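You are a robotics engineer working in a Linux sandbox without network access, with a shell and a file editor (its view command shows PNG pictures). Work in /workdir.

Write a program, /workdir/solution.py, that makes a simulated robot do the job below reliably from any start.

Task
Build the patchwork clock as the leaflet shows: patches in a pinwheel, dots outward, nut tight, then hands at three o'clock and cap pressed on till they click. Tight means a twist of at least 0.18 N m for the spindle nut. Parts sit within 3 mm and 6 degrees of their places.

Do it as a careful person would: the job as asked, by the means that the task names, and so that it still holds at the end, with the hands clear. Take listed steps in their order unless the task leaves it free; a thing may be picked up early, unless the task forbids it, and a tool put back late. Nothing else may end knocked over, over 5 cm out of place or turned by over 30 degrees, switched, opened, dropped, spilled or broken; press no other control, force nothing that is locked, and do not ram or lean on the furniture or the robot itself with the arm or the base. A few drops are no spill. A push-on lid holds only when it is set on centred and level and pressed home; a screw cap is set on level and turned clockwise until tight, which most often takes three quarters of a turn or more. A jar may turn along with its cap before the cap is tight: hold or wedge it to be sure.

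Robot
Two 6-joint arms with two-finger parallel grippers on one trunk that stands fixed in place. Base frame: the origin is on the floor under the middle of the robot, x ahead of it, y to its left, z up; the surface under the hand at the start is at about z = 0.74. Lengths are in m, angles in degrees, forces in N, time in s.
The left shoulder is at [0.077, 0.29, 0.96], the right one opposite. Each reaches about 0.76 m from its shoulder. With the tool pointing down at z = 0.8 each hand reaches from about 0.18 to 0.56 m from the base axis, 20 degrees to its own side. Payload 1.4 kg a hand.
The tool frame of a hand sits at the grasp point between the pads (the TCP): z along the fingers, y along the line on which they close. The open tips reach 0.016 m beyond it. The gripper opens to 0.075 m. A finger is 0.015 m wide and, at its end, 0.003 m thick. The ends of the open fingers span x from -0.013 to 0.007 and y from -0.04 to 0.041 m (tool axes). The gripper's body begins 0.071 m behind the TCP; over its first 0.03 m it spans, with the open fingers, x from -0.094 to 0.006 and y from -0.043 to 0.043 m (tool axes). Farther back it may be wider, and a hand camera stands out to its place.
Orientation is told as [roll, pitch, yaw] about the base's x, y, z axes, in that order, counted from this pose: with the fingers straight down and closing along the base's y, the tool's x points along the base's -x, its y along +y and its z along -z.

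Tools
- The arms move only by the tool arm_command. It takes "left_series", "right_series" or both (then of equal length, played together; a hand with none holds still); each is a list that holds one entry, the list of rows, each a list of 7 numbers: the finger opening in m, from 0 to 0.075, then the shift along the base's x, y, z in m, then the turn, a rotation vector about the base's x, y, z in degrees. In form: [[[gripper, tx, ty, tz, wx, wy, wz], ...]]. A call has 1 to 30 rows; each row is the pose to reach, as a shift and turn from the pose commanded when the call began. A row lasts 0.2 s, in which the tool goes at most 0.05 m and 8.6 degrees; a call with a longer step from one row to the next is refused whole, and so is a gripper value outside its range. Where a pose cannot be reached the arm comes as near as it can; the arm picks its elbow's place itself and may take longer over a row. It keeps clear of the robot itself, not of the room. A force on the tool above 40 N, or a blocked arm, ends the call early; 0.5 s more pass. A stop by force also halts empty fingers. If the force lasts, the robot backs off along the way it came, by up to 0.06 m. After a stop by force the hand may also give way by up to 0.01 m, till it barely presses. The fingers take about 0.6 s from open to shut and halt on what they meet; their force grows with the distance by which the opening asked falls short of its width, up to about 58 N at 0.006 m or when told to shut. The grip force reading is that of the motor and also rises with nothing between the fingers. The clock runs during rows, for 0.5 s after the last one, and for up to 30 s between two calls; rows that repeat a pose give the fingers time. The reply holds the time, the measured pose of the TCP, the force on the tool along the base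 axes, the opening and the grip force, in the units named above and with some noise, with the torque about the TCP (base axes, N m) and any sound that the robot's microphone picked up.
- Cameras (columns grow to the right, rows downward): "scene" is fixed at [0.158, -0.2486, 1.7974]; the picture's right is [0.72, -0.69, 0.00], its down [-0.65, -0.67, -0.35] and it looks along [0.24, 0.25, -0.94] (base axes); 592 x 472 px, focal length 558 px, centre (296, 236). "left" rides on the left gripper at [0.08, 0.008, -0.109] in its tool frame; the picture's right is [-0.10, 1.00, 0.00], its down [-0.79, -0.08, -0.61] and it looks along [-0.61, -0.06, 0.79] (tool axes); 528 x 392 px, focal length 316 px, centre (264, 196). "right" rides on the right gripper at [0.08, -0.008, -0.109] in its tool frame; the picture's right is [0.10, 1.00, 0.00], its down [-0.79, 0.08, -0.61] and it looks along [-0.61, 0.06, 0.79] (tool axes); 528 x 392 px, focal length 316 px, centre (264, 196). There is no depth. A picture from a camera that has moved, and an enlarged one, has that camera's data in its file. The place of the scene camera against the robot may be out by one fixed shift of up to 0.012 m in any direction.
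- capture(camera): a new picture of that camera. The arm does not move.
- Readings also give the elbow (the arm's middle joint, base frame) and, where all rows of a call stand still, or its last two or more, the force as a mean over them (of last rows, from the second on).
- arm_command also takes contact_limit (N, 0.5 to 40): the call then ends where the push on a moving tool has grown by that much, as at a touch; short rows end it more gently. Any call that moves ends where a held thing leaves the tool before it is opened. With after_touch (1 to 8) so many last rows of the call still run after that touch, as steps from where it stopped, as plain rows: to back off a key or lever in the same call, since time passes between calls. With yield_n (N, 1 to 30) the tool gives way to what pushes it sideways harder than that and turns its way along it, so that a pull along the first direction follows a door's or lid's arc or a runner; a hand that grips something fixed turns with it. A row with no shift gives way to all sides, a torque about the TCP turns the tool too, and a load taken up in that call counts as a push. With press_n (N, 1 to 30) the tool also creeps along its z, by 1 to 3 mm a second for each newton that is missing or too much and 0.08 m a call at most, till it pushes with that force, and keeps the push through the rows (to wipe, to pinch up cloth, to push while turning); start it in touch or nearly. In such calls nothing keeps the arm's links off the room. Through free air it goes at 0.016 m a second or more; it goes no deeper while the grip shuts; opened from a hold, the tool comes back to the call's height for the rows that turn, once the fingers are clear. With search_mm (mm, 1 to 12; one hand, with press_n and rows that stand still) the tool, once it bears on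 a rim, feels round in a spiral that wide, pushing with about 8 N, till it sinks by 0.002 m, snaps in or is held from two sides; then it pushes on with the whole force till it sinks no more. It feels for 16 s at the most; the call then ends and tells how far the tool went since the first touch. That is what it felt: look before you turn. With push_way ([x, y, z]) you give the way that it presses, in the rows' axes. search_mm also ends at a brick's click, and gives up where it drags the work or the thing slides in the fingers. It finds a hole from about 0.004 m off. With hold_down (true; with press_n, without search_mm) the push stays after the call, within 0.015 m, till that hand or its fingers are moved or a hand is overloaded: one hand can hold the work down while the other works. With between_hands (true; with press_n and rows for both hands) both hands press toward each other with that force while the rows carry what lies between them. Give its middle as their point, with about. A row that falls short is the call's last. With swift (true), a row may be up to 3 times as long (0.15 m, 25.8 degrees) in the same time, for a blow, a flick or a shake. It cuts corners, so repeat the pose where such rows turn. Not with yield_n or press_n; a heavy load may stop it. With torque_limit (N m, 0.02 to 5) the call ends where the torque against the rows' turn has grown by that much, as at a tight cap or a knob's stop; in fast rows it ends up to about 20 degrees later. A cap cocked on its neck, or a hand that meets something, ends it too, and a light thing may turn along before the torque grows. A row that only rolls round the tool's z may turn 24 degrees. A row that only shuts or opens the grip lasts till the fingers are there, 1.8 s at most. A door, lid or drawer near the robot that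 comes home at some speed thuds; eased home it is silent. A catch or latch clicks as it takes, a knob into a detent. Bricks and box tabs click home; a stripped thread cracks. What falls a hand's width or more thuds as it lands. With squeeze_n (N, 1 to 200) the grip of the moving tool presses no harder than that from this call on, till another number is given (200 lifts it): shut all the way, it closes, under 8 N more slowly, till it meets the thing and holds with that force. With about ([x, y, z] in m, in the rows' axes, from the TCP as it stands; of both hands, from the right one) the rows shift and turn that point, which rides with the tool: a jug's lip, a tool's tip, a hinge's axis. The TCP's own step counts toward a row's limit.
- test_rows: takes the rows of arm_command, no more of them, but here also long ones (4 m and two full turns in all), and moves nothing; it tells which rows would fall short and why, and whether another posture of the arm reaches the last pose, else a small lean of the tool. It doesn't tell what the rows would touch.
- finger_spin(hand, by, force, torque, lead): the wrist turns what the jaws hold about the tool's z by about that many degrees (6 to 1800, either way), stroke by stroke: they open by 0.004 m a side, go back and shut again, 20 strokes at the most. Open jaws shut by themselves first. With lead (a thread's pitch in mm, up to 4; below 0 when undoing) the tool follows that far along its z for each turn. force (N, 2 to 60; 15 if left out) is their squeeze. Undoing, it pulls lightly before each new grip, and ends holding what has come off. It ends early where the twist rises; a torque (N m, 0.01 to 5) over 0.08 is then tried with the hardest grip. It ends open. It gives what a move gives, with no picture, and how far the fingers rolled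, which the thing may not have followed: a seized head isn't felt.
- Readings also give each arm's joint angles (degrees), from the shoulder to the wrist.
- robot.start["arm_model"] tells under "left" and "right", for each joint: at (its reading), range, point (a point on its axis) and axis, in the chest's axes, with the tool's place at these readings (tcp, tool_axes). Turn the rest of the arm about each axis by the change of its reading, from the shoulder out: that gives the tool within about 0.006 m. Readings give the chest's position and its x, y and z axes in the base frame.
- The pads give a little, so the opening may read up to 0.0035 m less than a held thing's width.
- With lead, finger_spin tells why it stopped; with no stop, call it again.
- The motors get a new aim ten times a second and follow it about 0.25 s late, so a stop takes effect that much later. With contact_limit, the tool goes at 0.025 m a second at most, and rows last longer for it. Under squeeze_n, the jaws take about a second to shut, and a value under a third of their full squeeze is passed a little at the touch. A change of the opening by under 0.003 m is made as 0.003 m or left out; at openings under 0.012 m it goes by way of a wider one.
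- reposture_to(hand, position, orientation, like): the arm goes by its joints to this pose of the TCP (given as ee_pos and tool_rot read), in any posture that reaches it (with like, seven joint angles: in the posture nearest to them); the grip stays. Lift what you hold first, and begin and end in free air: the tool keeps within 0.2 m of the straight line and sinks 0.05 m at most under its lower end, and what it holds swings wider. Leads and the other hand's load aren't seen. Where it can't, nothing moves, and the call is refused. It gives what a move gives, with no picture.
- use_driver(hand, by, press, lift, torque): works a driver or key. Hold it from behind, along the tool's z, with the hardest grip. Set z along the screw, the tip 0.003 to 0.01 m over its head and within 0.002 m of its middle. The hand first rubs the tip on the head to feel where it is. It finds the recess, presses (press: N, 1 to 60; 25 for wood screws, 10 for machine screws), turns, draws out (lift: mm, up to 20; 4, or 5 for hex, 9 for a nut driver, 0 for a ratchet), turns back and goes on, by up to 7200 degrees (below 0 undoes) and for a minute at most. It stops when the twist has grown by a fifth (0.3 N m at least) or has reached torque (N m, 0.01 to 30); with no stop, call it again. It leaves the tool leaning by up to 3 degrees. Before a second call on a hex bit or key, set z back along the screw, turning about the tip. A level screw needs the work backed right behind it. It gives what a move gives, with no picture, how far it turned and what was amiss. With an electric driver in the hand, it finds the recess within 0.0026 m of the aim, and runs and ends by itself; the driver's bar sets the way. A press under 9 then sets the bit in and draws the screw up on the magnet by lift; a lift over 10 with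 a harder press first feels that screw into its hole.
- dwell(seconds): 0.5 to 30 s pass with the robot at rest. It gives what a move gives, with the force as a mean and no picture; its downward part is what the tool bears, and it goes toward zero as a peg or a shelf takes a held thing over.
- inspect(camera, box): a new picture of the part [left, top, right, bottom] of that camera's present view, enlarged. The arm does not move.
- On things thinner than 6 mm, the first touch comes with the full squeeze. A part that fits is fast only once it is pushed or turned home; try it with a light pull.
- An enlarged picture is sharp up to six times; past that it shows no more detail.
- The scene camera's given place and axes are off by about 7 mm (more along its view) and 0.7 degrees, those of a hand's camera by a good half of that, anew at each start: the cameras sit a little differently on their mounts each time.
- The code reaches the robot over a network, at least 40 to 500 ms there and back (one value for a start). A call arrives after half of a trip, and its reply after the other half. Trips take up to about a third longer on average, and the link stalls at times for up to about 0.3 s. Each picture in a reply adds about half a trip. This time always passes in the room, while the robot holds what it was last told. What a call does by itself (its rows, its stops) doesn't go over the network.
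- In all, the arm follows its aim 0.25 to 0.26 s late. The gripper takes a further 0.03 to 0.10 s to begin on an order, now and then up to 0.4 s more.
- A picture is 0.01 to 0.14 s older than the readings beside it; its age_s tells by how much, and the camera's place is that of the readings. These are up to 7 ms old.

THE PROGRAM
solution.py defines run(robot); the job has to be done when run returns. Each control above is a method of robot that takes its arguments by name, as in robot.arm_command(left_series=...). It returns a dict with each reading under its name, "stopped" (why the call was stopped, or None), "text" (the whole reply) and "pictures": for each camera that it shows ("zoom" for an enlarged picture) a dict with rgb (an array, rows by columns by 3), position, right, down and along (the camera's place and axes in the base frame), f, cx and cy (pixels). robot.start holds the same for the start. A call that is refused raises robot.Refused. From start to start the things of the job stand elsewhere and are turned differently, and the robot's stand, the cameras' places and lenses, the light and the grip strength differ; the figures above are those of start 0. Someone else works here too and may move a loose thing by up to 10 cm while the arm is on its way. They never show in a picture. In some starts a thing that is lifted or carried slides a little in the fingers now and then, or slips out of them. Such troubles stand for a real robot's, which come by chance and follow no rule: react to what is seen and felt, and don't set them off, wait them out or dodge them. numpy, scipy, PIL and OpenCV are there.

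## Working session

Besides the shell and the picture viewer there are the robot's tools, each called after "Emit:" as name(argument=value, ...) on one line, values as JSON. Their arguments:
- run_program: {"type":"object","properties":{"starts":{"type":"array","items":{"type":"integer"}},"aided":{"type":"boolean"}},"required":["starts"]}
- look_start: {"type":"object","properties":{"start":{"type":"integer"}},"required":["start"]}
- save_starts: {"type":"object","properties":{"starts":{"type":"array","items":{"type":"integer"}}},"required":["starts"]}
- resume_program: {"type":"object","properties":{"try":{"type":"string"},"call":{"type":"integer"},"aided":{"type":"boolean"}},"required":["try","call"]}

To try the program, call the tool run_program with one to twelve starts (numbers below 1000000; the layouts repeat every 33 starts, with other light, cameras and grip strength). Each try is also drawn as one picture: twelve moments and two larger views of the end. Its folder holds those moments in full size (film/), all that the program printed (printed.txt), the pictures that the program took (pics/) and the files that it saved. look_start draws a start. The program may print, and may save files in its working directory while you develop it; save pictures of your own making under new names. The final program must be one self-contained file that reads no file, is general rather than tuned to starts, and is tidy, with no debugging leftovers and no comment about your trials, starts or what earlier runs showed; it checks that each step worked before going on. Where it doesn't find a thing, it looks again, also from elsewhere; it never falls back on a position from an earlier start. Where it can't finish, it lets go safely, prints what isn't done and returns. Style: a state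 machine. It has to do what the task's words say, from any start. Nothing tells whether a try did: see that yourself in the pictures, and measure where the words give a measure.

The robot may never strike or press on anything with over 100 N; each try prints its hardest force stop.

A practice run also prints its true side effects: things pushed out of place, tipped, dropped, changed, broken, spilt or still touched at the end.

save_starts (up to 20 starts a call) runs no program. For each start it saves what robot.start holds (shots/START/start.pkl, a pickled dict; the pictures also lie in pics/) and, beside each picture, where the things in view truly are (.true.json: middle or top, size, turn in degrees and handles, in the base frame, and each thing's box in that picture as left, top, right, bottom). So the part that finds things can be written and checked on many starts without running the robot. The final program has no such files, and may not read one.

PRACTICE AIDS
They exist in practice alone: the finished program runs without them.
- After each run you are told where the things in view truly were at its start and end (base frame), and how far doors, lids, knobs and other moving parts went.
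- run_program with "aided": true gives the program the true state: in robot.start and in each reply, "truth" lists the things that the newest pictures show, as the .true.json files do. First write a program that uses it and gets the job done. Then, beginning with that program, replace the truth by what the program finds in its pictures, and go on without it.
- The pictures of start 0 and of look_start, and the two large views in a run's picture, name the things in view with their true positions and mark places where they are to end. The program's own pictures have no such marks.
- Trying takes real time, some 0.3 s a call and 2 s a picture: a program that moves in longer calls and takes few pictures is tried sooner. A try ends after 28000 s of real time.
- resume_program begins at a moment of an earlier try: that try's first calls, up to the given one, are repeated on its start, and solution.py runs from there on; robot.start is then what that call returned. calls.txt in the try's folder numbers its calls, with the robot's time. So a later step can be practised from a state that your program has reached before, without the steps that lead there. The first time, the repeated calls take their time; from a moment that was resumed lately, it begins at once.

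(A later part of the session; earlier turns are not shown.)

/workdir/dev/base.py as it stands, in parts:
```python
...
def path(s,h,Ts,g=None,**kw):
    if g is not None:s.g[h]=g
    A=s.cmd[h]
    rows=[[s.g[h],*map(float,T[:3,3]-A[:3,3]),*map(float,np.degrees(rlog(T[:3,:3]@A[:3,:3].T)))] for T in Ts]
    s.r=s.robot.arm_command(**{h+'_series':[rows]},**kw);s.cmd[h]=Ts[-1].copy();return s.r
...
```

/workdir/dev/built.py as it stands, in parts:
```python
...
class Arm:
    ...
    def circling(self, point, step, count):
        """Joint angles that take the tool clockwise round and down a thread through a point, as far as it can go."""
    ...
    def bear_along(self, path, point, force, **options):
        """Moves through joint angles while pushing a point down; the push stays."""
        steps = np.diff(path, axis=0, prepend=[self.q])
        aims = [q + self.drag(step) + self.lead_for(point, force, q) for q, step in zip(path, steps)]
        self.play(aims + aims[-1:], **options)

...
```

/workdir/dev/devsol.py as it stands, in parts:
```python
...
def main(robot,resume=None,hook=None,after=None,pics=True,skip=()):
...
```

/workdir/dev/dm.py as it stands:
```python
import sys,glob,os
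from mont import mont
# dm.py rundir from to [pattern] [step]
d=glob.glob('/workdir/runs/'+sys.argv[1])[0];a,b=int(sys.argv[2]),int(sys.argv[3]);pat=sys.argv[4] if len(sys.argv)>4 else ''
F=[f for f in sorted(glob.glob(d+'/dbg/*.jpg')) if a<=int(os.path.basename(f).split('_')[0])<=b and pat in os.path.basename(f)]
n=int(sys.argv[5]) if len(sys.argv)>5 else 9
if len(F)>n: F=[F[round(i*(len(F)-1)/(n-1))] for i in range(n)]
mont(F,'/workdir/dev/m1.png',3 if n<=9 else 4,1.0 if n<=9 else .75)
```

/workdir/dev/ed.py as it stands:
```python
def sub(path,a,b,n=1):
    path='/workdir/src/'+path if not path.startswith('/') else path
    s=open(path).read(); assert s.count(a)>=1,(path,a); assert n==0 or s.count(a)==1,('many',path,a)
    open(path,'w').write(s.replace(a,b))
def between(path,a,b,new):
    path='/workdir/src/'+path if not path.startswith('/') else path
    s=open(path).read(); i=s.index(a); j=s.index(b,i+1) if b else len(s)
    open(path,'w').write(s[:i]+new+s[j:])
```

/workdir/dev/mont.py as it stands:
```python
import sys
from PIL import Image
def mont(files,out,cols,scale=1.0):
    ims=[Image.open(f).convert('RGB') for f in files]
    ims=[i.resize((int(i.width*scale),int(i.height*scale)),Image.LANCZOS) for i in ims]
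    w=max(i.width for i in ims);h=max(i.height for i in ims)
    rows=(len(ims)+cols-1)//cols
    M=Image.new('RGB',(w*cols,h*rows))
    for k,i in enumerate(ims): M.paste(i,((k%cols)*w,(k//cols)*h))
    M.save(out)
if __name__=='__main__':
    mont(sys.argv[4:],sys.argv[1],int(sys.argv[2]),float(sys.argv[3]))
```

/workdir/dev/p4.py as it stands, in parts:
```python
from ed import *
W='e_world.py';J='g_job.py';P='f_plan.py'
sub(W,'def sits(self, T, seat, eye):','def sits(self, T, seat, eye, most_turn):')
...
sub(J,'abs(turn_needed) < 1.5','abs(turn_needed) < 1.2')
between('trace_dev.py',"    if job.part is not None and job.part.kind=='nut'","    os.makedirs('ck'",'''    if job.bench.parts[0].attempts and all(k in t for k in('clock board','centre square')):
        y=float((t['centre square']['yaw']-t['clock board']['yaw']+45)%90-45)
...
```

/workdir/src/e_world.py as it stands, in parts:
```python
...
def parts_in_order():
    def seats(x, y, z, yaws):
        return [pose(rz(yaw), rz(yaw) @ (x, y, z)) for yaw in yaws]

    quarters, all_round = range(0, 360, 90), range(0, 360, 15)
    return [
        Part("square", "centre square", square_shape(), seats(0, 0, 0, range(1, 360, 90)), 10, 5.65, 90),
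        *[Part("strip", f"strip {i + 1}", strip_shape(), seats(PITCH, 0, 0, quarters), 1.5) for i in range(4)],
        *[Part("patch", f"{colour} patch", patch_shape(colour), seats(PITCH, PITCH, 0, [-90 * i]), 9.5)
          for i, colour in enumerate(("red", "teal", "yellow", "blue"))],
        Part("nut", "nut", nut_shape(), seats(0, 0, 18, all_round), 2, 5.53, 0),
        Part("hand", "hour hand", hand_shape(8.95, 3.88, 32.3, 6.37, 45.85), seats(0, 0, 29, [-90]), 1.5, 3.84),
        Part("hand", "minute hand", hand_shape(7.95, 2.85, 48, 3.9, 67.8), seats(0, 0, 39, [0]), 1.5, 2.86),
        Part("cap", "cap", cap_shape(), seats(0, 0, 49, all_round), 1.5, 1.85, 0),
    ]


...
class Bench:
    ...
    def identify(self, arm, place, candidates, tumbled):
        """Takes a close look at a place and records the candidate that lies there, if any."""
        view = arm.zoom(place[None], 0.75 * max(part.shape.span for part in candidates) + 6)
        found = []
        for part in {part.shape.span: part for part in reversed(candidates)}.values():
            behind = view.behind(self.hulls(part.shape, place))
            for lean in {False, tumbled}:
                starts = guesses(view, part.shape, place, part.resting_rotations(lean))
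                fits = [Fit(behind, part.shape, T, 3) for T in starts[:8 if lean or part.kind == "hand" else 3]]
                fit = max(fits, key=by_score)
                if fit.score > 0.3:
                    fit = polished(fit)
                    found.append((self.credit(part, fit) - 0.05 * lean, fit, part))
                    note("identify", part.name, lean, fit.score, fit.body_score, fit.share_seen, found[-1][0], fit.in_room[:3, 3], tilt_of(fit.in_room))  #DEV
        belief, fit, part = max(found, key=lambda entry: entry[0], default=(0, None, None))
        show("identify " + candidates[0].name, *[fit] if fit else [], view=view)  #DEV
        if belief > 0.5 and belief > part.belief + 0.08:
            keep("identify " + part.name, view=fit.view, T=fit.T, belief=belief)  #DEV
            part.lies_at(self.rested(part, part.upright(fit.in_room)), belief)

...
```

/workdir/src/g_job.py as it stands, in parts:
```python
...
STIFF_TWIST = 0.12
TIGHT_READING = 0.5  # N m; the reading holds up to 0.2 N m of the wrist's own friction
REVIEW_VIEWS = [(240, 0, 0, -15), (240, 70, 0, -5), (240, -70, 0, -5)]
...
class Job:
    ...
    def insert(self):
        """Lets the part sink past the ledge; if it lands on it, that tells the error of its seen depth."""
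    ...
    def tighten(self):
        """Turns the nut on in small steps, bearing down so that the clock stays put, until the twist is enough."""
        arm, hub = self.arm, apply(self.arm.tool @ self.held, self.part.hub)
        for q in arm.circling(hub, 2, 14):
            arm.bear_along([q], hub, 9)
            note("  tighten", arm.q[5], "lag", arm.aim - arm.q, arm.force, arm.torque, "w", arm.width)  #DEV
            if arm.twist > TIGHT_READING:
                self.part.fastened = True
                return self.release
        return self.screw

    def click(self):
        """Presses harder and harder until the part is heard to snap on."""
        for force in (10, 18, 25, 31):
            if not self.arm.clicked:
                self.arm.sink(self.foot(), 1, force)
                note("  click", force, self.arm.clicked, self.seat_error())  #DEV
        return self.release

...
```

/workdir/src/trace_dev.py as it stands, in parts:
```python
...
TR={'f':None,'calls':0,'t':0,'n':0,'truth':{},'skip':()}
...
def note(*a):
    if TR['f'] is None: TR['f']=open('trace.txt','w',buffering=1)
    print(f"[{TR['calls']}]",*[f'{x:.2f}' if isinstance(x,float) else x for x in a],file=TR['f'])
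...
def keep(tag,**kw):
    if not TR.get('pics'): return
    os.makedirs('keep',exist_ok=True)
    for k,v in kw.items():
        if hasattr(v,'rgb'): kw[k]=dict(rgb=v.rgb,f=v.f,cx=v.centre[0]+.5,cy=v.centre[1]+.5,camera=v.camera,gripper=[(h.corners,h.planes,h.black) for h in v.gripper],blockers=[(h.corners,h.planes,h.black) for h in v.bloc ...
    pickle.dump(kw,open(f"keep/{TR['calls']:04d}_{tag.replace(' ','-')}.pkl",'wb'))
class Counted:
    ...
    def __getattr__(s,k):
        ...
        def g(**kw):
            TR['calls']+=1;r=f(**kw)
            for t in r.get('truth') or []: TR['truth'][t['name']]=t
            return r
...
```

```bash
cd /workdir; python3 dev/bias.py 029; for s in 4 16 3; do grep -h "RESULT hour" -B9 runs/029_start$s/trace.txt | grep -v STATE | head -8 | cut -c1-170; grep "RESULT hour" runs/029_start$s/trace.txt | tail -1; echo; done; dev/tr 029_start16 855 880 'seat|TROUBLE|TEXT|plan' 160; dev/tr 029_start3 1279 1310 'plan|appr|steer|identify|TROUBLE|PART' 160; python3 dev/dm.py 029_start3 1280 1310 '' 9
```

```text
final error: along sight, across, z, yaw
centre square 14 [ 0.27 -0.34 -0.25  0.16] [0.51 0.87 0.51 0.34]
strip 48 [ 0.12 -0.1  -0.6   0.08] [0.46 0.31 0.84 0.32]
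patch 46 [ 0.19  0.06 -1.    0.08] [0.21 0.24 0.25 0.24]
hour hand 12 [ 0.12  0.31  0.41 -0.19] [0.75 0.33 0.86 0.49]
minute hand 11 [ 0.62  0.16 -0.06  0.06] [0.59 0.7  0.75 0.29]
cap 11 [-0.1  -0.03  0.23  0.  ] [0.68 1.03 0.43 0.  ]
nut 1 [-0.24 -0.18 -8.84  0.  ] [0. 0. 0. 0.]
('centre square', 39.0) 11 missed 0 []
('centre square', 28.5) 12 missed 2 [-0.55  0.01]
('strip', 6.0) 65 missed 20 [-1.51 -1.51 -1.48 -1.46 -1.45 -1.4  -1.4  -1.37 -1.34 -1.3  -1.24 -1.18 -1.13 -1.   -0.95 -0.77 -0.77 -0.76 -0.76 -0.58]
('patch', 8.4) 89 missed 2 [-0.35  0.15]
('patch', 6.0) 51 missed 16 [-1.57 -1.43 -1.35 -1.28 -1.25 -1.2  -1.18 -1.17 -1.15 -1.07 -0.99 -0.99 -0.98 -0.9  -0.9  -0.72]
('nut', 37.0) 9 missed 0 []
('nut', 10.5) 10 missed 9 [-1.59 -1.48 -1.47 -1.43 -1.36 -1.32 -1.32 -1.27 -1.19]
('hour hand', 26.0) 12 missed 0 []
('hour hand', 20.0) 10 missed 0 []
('minute hand', 16.0) 9 missed 0 []
('minute hand', 10.0) 8 missed 0 []
('cap', 6.0) 11 missed 0 []
('centre square', 55.0) 6 missed 0 []
('nut', 21.0) 7 missed 0 []
('hour hand', 10.0) 8 missed 0 []
[1156]   sank 1 10 [-0.07  0.35  0.12 -0.2   0.18  0.  ] [-0.78  0.23 -3.21] [-3.3  0.2 10.8]
[1157]   click 10 False [-0.36 -0.94 -0.24 -1.01  0.1  -0.83]
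[1158]   sank 1 18 [-0.09  0.57  0.09 -0.2   0.2   0.  ] [-1.22  0.3  -4.72] [-3.1  0.7 20.2]
[1159]   click 18 False [ 0.    1.05 -0.03 -1.03  0.11 -0.66]
[1160]    KEY heard snap
[1160]    TEXT heard: snap
[1160]   sank 1 25 [-0.01  0.79  0.41 -0.29  0.21 -0.09] [-3.15  1.45 -7.67] [-0.9  0.8 25.5]
[1161]   click 25 True [ 0.15  0.12  1.26 -1.04 -0.06 -0.69]
[1344] RESULT hour hand True 0.69 0.71 [ 0.38 -0.17 -0.92  0.15  0.42  3.6 ]

[1250]   lower [ 0.53  0.39 -2.51  0.81 -1.42 -0.84]
[1251]   sank 1 10 [ 0.05  0.56  0.05 -0.13 -0.11 -0.01] [-1.09 -0.58 -5.02] [-6.3 -3.7 10.2]
[1252]   click 10 False [ 0.16  0.51 -1.74  0.94 -1.42 -0.82]
[1253]    KEY heard snap
[1253]    TEXT heard: snap
[1253]   sank 1 18 [ 0.11  1.14 -0.44  0.08 -0.   -0.01] [-1.65  0.09 -7.77] [-4.4 -2.2 18. ]
[1254]   click 18 True [ 0.36  0.14  0.43  1.09 -1.64 -0.85]
[1260] RESULT hour hand True 0.69 0.83 [-0.09 -0.45  1.01 -0.34  0.32  2.82]
[1387] RESULT hour hand True 0.80 0.73 [ 0.57  0.56 -1.16 -0.02  0.64  2.85]

[1269]   sank 1 10 [-0.08  0.51  0.44 -0.42  0.03  0.01] [-1.88  0.3  -6.17] [-6.7  3.   9.6]
[1270]   click 10 False [ 0.84 -0.41  0.98 -0.34 -0.64 -0.14]
[1271]   sank 1 18 [-0.1   0.81 -0.47  0.24  0.02  0.01] [-1.22 -0.22 -4.64] [-1.4  1.  18.5]
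[1272]   click 18 False [ 1.27 -0.32  1.17 -0.33 -0.91 -0.14]
[1273]    KEY heard snap
[1273]    TEXT heard: snap
[1273]   sank 1 25 [-0.01  1.06 -0.08 -0.02  0.11 -0.02] [-2.07  1.45 -8.45] [-2.9  1.5 25.6]
[1274]   click 25 True [ 0.77 -0.2   2.35 -0.37 -1.   -0.13]
[1280] RESULT hour hand True 0.75 0.90 [-0.16  0.11 -0.23  0.03  0.28  0.86]

[858] seating right 0.68 open 41.67 [0. 0. 18.]
[863] seat [9.65 -1.57 -52.02 -0.46 0.55 0.] ledge 37.00 gap 15.02 aside 10.35 F [1.2 0.1 0.1]
[865] seat [4.6 -4.22 -59.79 -0.9 1.06 -0.] ledge 37.00 gap 22.79 aside 6.45 F [-8.5 -5.5 -0.6]
[867] seat [6.1 4.5 -52.48 0.26 -0.63 -0.] ledge 37.00 gap 15.48 aside 8.34 F [-5.7 -4.1 -0.6]
[869] seat [6.03 4.21 -40.89 0.68 -1.37 0.] ledge 37.00 gap 3.89 aside 8.20 F [3. 2.2 -0.9]
[872] seat [3.69 2.37 -34.29 -0.37 6.36 -0.] ledge 21.00 gap 13.29 aside 5.26 F [2.3 1.9 -0.2]
[872] TROUBLE a straight move is out of reach
[873] TROUBLE a straight move is out of reach
[1280] PART minute hand 1
[1280] STATE plan t 2076.30
[1280] plan left 8.79 open 19.00 [3.4 11.08 4.5] q [-9.58 54.05 74.23 35.12 -26.29 5.15] pitch 123.56
[1280] STATE approach t 2076.30
[1283] approach 0.53 [0. 0. -7. -0.69 9.1 -5.69] [-2.59 7.98 21.67 0. 0. 0.] 0.42
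[1285] steer [-6.51 6.48 4.95 0.07 0.68 -4.62]
[1287] TROUBLE the minute hand is not where it was
[1288] PART minute hand 2
[1293] identify minute hand False 0.90 0.00 0.10 0.00 [489.33 38.23 786.07] 26.09
[1294] identify minute hand False 0.54 0.33 0.91 0.00 [480.61 129.59 813.17] 77.44
[1297] identify minute hand False 0.89 0.25 0.15 0.00 [422.96 -61.84 741.42] 16.45
[1297] identify minute hand True 0.93 0.00 0.15 -0.05 [410.55 -46.14 756.63] 12.59
[1298] identify minute hand False 0.61 0.34 1.00 0.00 [410.97 66.45 810.47] 83.43
[1298] identify minute hand True 0.61 0.34 1.00 -0.05 [410.97 66.45 810.47] 83.43
[1303] identify minute hand False 0.64 0.00 0.53 0.00 [450.82 54.35 843.57] 91.77
[1303] identify minute hand True 0.72 0.21 0.65 -0.05 [454.97 56.58 854.33] 104.17
[1305] identify minute hand False 0.72 0.31 0.74 0.00 [459.11 62.28 870.8] 87.54
[1305] identify minute hand True 0.72 0.31 0.74 -0.05 [459.11 62.28 870.8] 87.54
[1307] identify minute hand False 0.58 0.31 0.90 0.51 [479.95 41.92 813.85] 80.78
[1307] identify minute hand True 0.74 0.55 0.74 -0.05 [455.1 65.97 882.26] 85.25
[1308] identify minute hand True 0.59 0.03 0.32 -0.05 [497.97 29.83 775.72] 122.93
[1309] identify minute hand False 0.48 0.15 0.88 0.00 [483.44 147.89 800.76] 97.45
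[1309] identify minute hand True 0.48 0.15 0.88 -0.05 [483.44 147.89 800.76] 97.45
[1309] STATE plan t 2114.30
```

View /workdir/dev/m1.png

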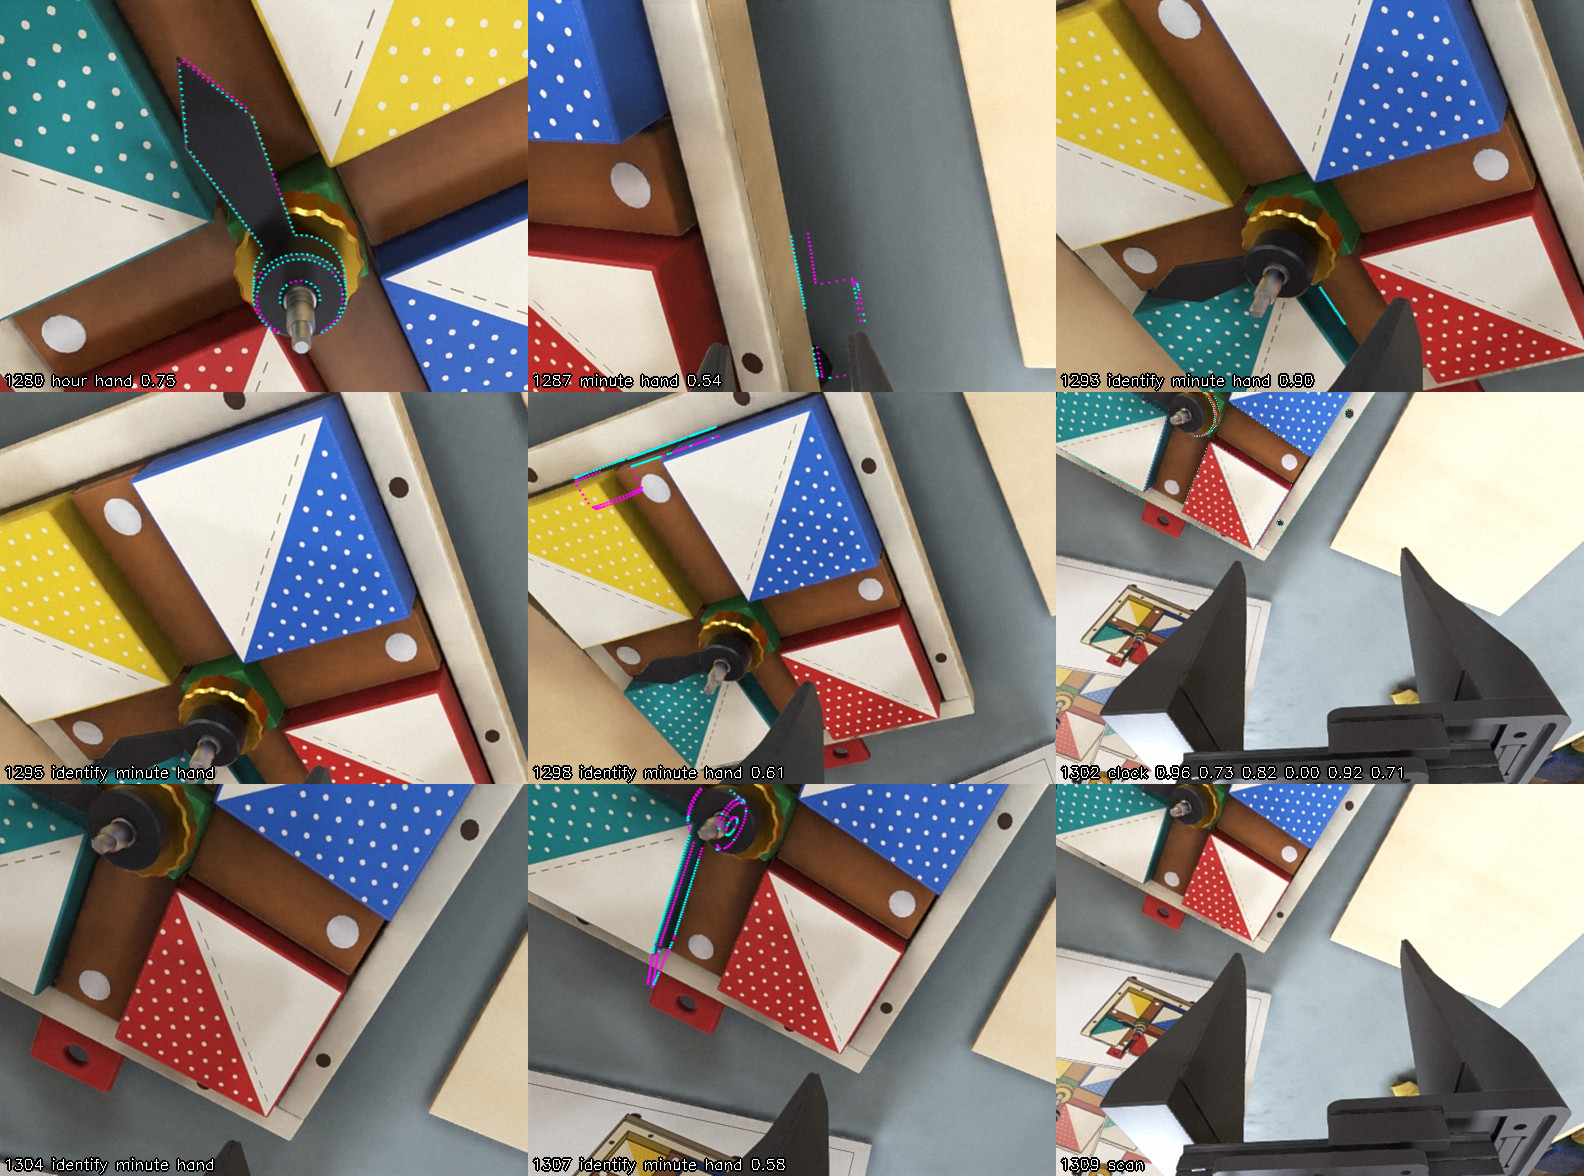

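```bash
cd /workdir/dev; cat > p5.py <<'E'
from ed import *
W='e_world.py';J='g_job.py';P='f_plan.py'
sub(W,'''            keep("identify " + part.name, view=fit.view, T=fit.T, belief=belief)  #DEV
''','')
sub(W,'''                    note("identify", part.name, lean''','''                    keep(f"identify {part.name} {lean}", view=fit.view, T=fit.T, belief=found[-1][0], index=self.parts.index(part))  #DEV
                    note("identify", part.name, lean''')
sub('trace_dev.py',"TR['truth'][t['name']]=t","TR['truth'][t['name']]=t;TR.setdefault('all',{})[(t['name'],*np.round(t['centre'],2))]=t")
sub(W,'range(1, 360, 90)','np.add(quarters, 1.5)')
between(J,'        for q in arm.circling(hub, 2, 14):','    def click(','''        twists = []
        for q in arm.circling(hub, 2, 30):
            arm.bear_along([q], hub, 11)
            twists.append(arm.twist)
            note("  tighten", arm.q[5], arm.twist, "lag", arm.aim - arm.q, arm.force, "w", arm.width)  #DEV
            if arm.twist > TIGHT_READING + 0.08 or np.greater(twists, TIGHT_READING).sum() > 2:
                self.part.fastened = True
                return self.release
            if len(twists) > 9 and max(twists[-4:]) < 2 * STIFF_TWIST:
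                return self.screw
        return self.regrip

''')
sub(J,'TIGHT_READING = 0.5 ','TIGHT_READING = 0.42 ')
E
python3 p5.py; cat > ../solution.py <<'E'
import sys; sys.path.insert(0,'/workdir/dev')
from devsol import *
def hook(job,state):
    if state.__name__=='choose' or job.troubles>3:
        pickle.dump(list(TR['all'].values()),open('alltruth.pkl','wb')); raise StopIteration
def run(robot):
    main(robot,hook=hook)
E
cp ../solution.py stub_survey.py; cd ..; dev/tr 029_start3 40 164 'minute' 150; python3 - <<'E'
import sys,glob,os
sys.path.insert(0,'dev')
from mont import mont
F=[f for f in sorted(glob.glob('runs/029_start3/dbg/0[01]*')) if int(os.path.basename(f)[:4])<=164 and ('scan' in f or 'hand' in f)][-12:]
mont(F,'/workdir/dev/m1.png',4,.75)
E
```

```text
[79] identify minute hand False 0.38 0.24 1.00 0.00 [519.93 9.05 809.73] 43.48
[80] identify minute hand False 0.52 0.17 0.96 0.37 [525.9 2.84 787.47] 35.19
[81] identify minute hand False 0.49 0.00 0.39 0.00 [660.92 464.03 765.4] 46.52
[82] identify minute hand False 0.43 0.43 0.57 0.00 [674.01 345.04 759.33] 20.64
[83] identify minute hand False 0.43 0.26 0.88 0.00 [441.38 168.65 808.56] 35.34
[84] identify minute hand False 0.34 0.13 1.00 0.33 [480.93 89.06 784.8] 111.14
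[85] identify minute hand False 0.52 0.49 0.94 0.00 [522.54 137.55 777.65] 116.62
[86] identify minute hand False 0.62 0.23 0.89 0.43 [533.16 3.64 778.73] 45.49
[87] identify minute hand False 0.54 0.51 1.00 0.54 [515.05 137.17 774.71] 116.94
[98] identify minute hand False 0.49 0.35 1.00 0.00 [371.98 166.14 815.85] 50.20
[99] identify minute hand False 0.39 0.17 0.58 0.00 [415.96 56.86 722.57] 30.74
[100] identify minute hand False 0.40 0.15 1.00 0.35 [398.48 140.83 771.5] 159.38
[101] identify minute hand False 0.50 0.07 0.81 0.27 [479.28 -59.14 730.79] 34.32
[102] identify minute hand False 0.51 0.21 1.00 0.41 [417.68 10.32 788.79] 35.90
[103] identify minute hand False 0.84 0.84 0.13 0.00 [442.32 -62.81 729.76] 39.75
[104] identify minute hand False 0.42 0.25 1.00 0.00 [387.91 146.85 786.55] 21.91
[105] identify minute hand False 0.55 0.00 0.10 0.00 [462.27 38.04 739.83] 26.76
[106] identify minute hand False 0.39 0.26 1.00 0.00 [372.15 49.11 786.57] 20.35
[107] identify minute hand False 0.49 0.38 0.54 0.00 [420.28 4.19 783.87] 36.22
[111] identify minute hand False 0.61 0.29 0.98 0.49 [537.92 120.01 803.69] 51.89
[112] identify minute hand False 0.61 0.24 0.82 0.44 [559.3 90.86 768.07] 45.40
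[113] identify minute hand False 0.33 0.28 1.00 0.33 [666.82 434.22 760.06] 51.56
[114] identify minute hand False 0.36 0.24 1.00 0.36 [668.84 467.5 761.09] 135.12
[115] identify minute hand False 0.40 0.39 0.51 0.00 [670.26 344.02 768.01] 26.01
[116] identify minute hand False 0.39 0.11 0.89 0.00 [618. 510.17 793.24] 35.03
[117] identify minute hand False 0.36 0.14 0.83 0.00 [518.22 143.34 777.66] 29.30
[136] identify minute hand False 0.82 0.28 0.67 0.00 [495.89 -5.32 852.48] 38.76
[137] identify minute hand False 0.77 0.00 0.50 0.00 [563.56 81.42 780.4] 45.83
[138] identify minute hand False 0.55 0.18 1.00 0.00 [357.03 -62.47 720.82] 91.34
[139] identify minute hand False 0.84 0.51 0.81 0.00 [480.88 30.79 827.65] 40.40
[140] identify minute hand False 0.91 0.46 0.61 0.00 [406.97 42.18 828.08] 40.13
[141] identify minute hand False 0.77 0.21 0.79 0.41 [434.97 87.86 791.07] 31.51
[142] identify minute hand False 0.72 0.00 0.07 0.00 [455.6 136.53 748.41] 24.51
[143] identify minute hand False 0.47 0.20 1.00 0.00 [391.83 -75.9 815.84] 20.12
[144] identify minute hand False 0.41 0.17 0.67 0.00 [450.29 -16.8 724.42] 21.48
[145] identify minute hand False 0.51 0.27 0.81 0.00 [458.27 -89.2 819.88] 22.17
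[146] identify minute hand False 0.52 0.32 0.74 0.00 [466.4 -79.69 805.33] 17.84
[151] identify minute hand False 0.45 0.29 1.00 0.00 [338.55 -211.57 780.31] 173.23
[152] identify minute hand False 0.40 0.25 0.70 0.00 [450.71 -51.49 772.13] 80.48
[153] identify minute hand False 0.49 0.20 0.92 0.40 [404.73 122.64 770.18] 172.98
[154] identify minute hand False 0.55 0.27 1.00 0.47 [346.25 -109.51 767.79] 108.72
[155] identify minute hand False 0.48 0.33 1.00 0.48 [401.98 81.06 765.23] 110.72
[160] identify minute hand False 0.37 0.01 1.00 0.00 [464.66 -40.85 842.61] 27.28
[162] identify minute hand False 0.72 0.59 0.82 0.00 [507.06 -79.48 811.12] 49.58
[163] identify minute hand False 0.74 0.49 0.72 0.00 [570.59 -72.8 836.01] 37.93
[164] identify minute hand False 0.68 0.05 0.78 0.00 [594.4 -54.81 811.92] 135.21
[164] minute hand [487.91 149.25 780.7] -170.71 116.94
```

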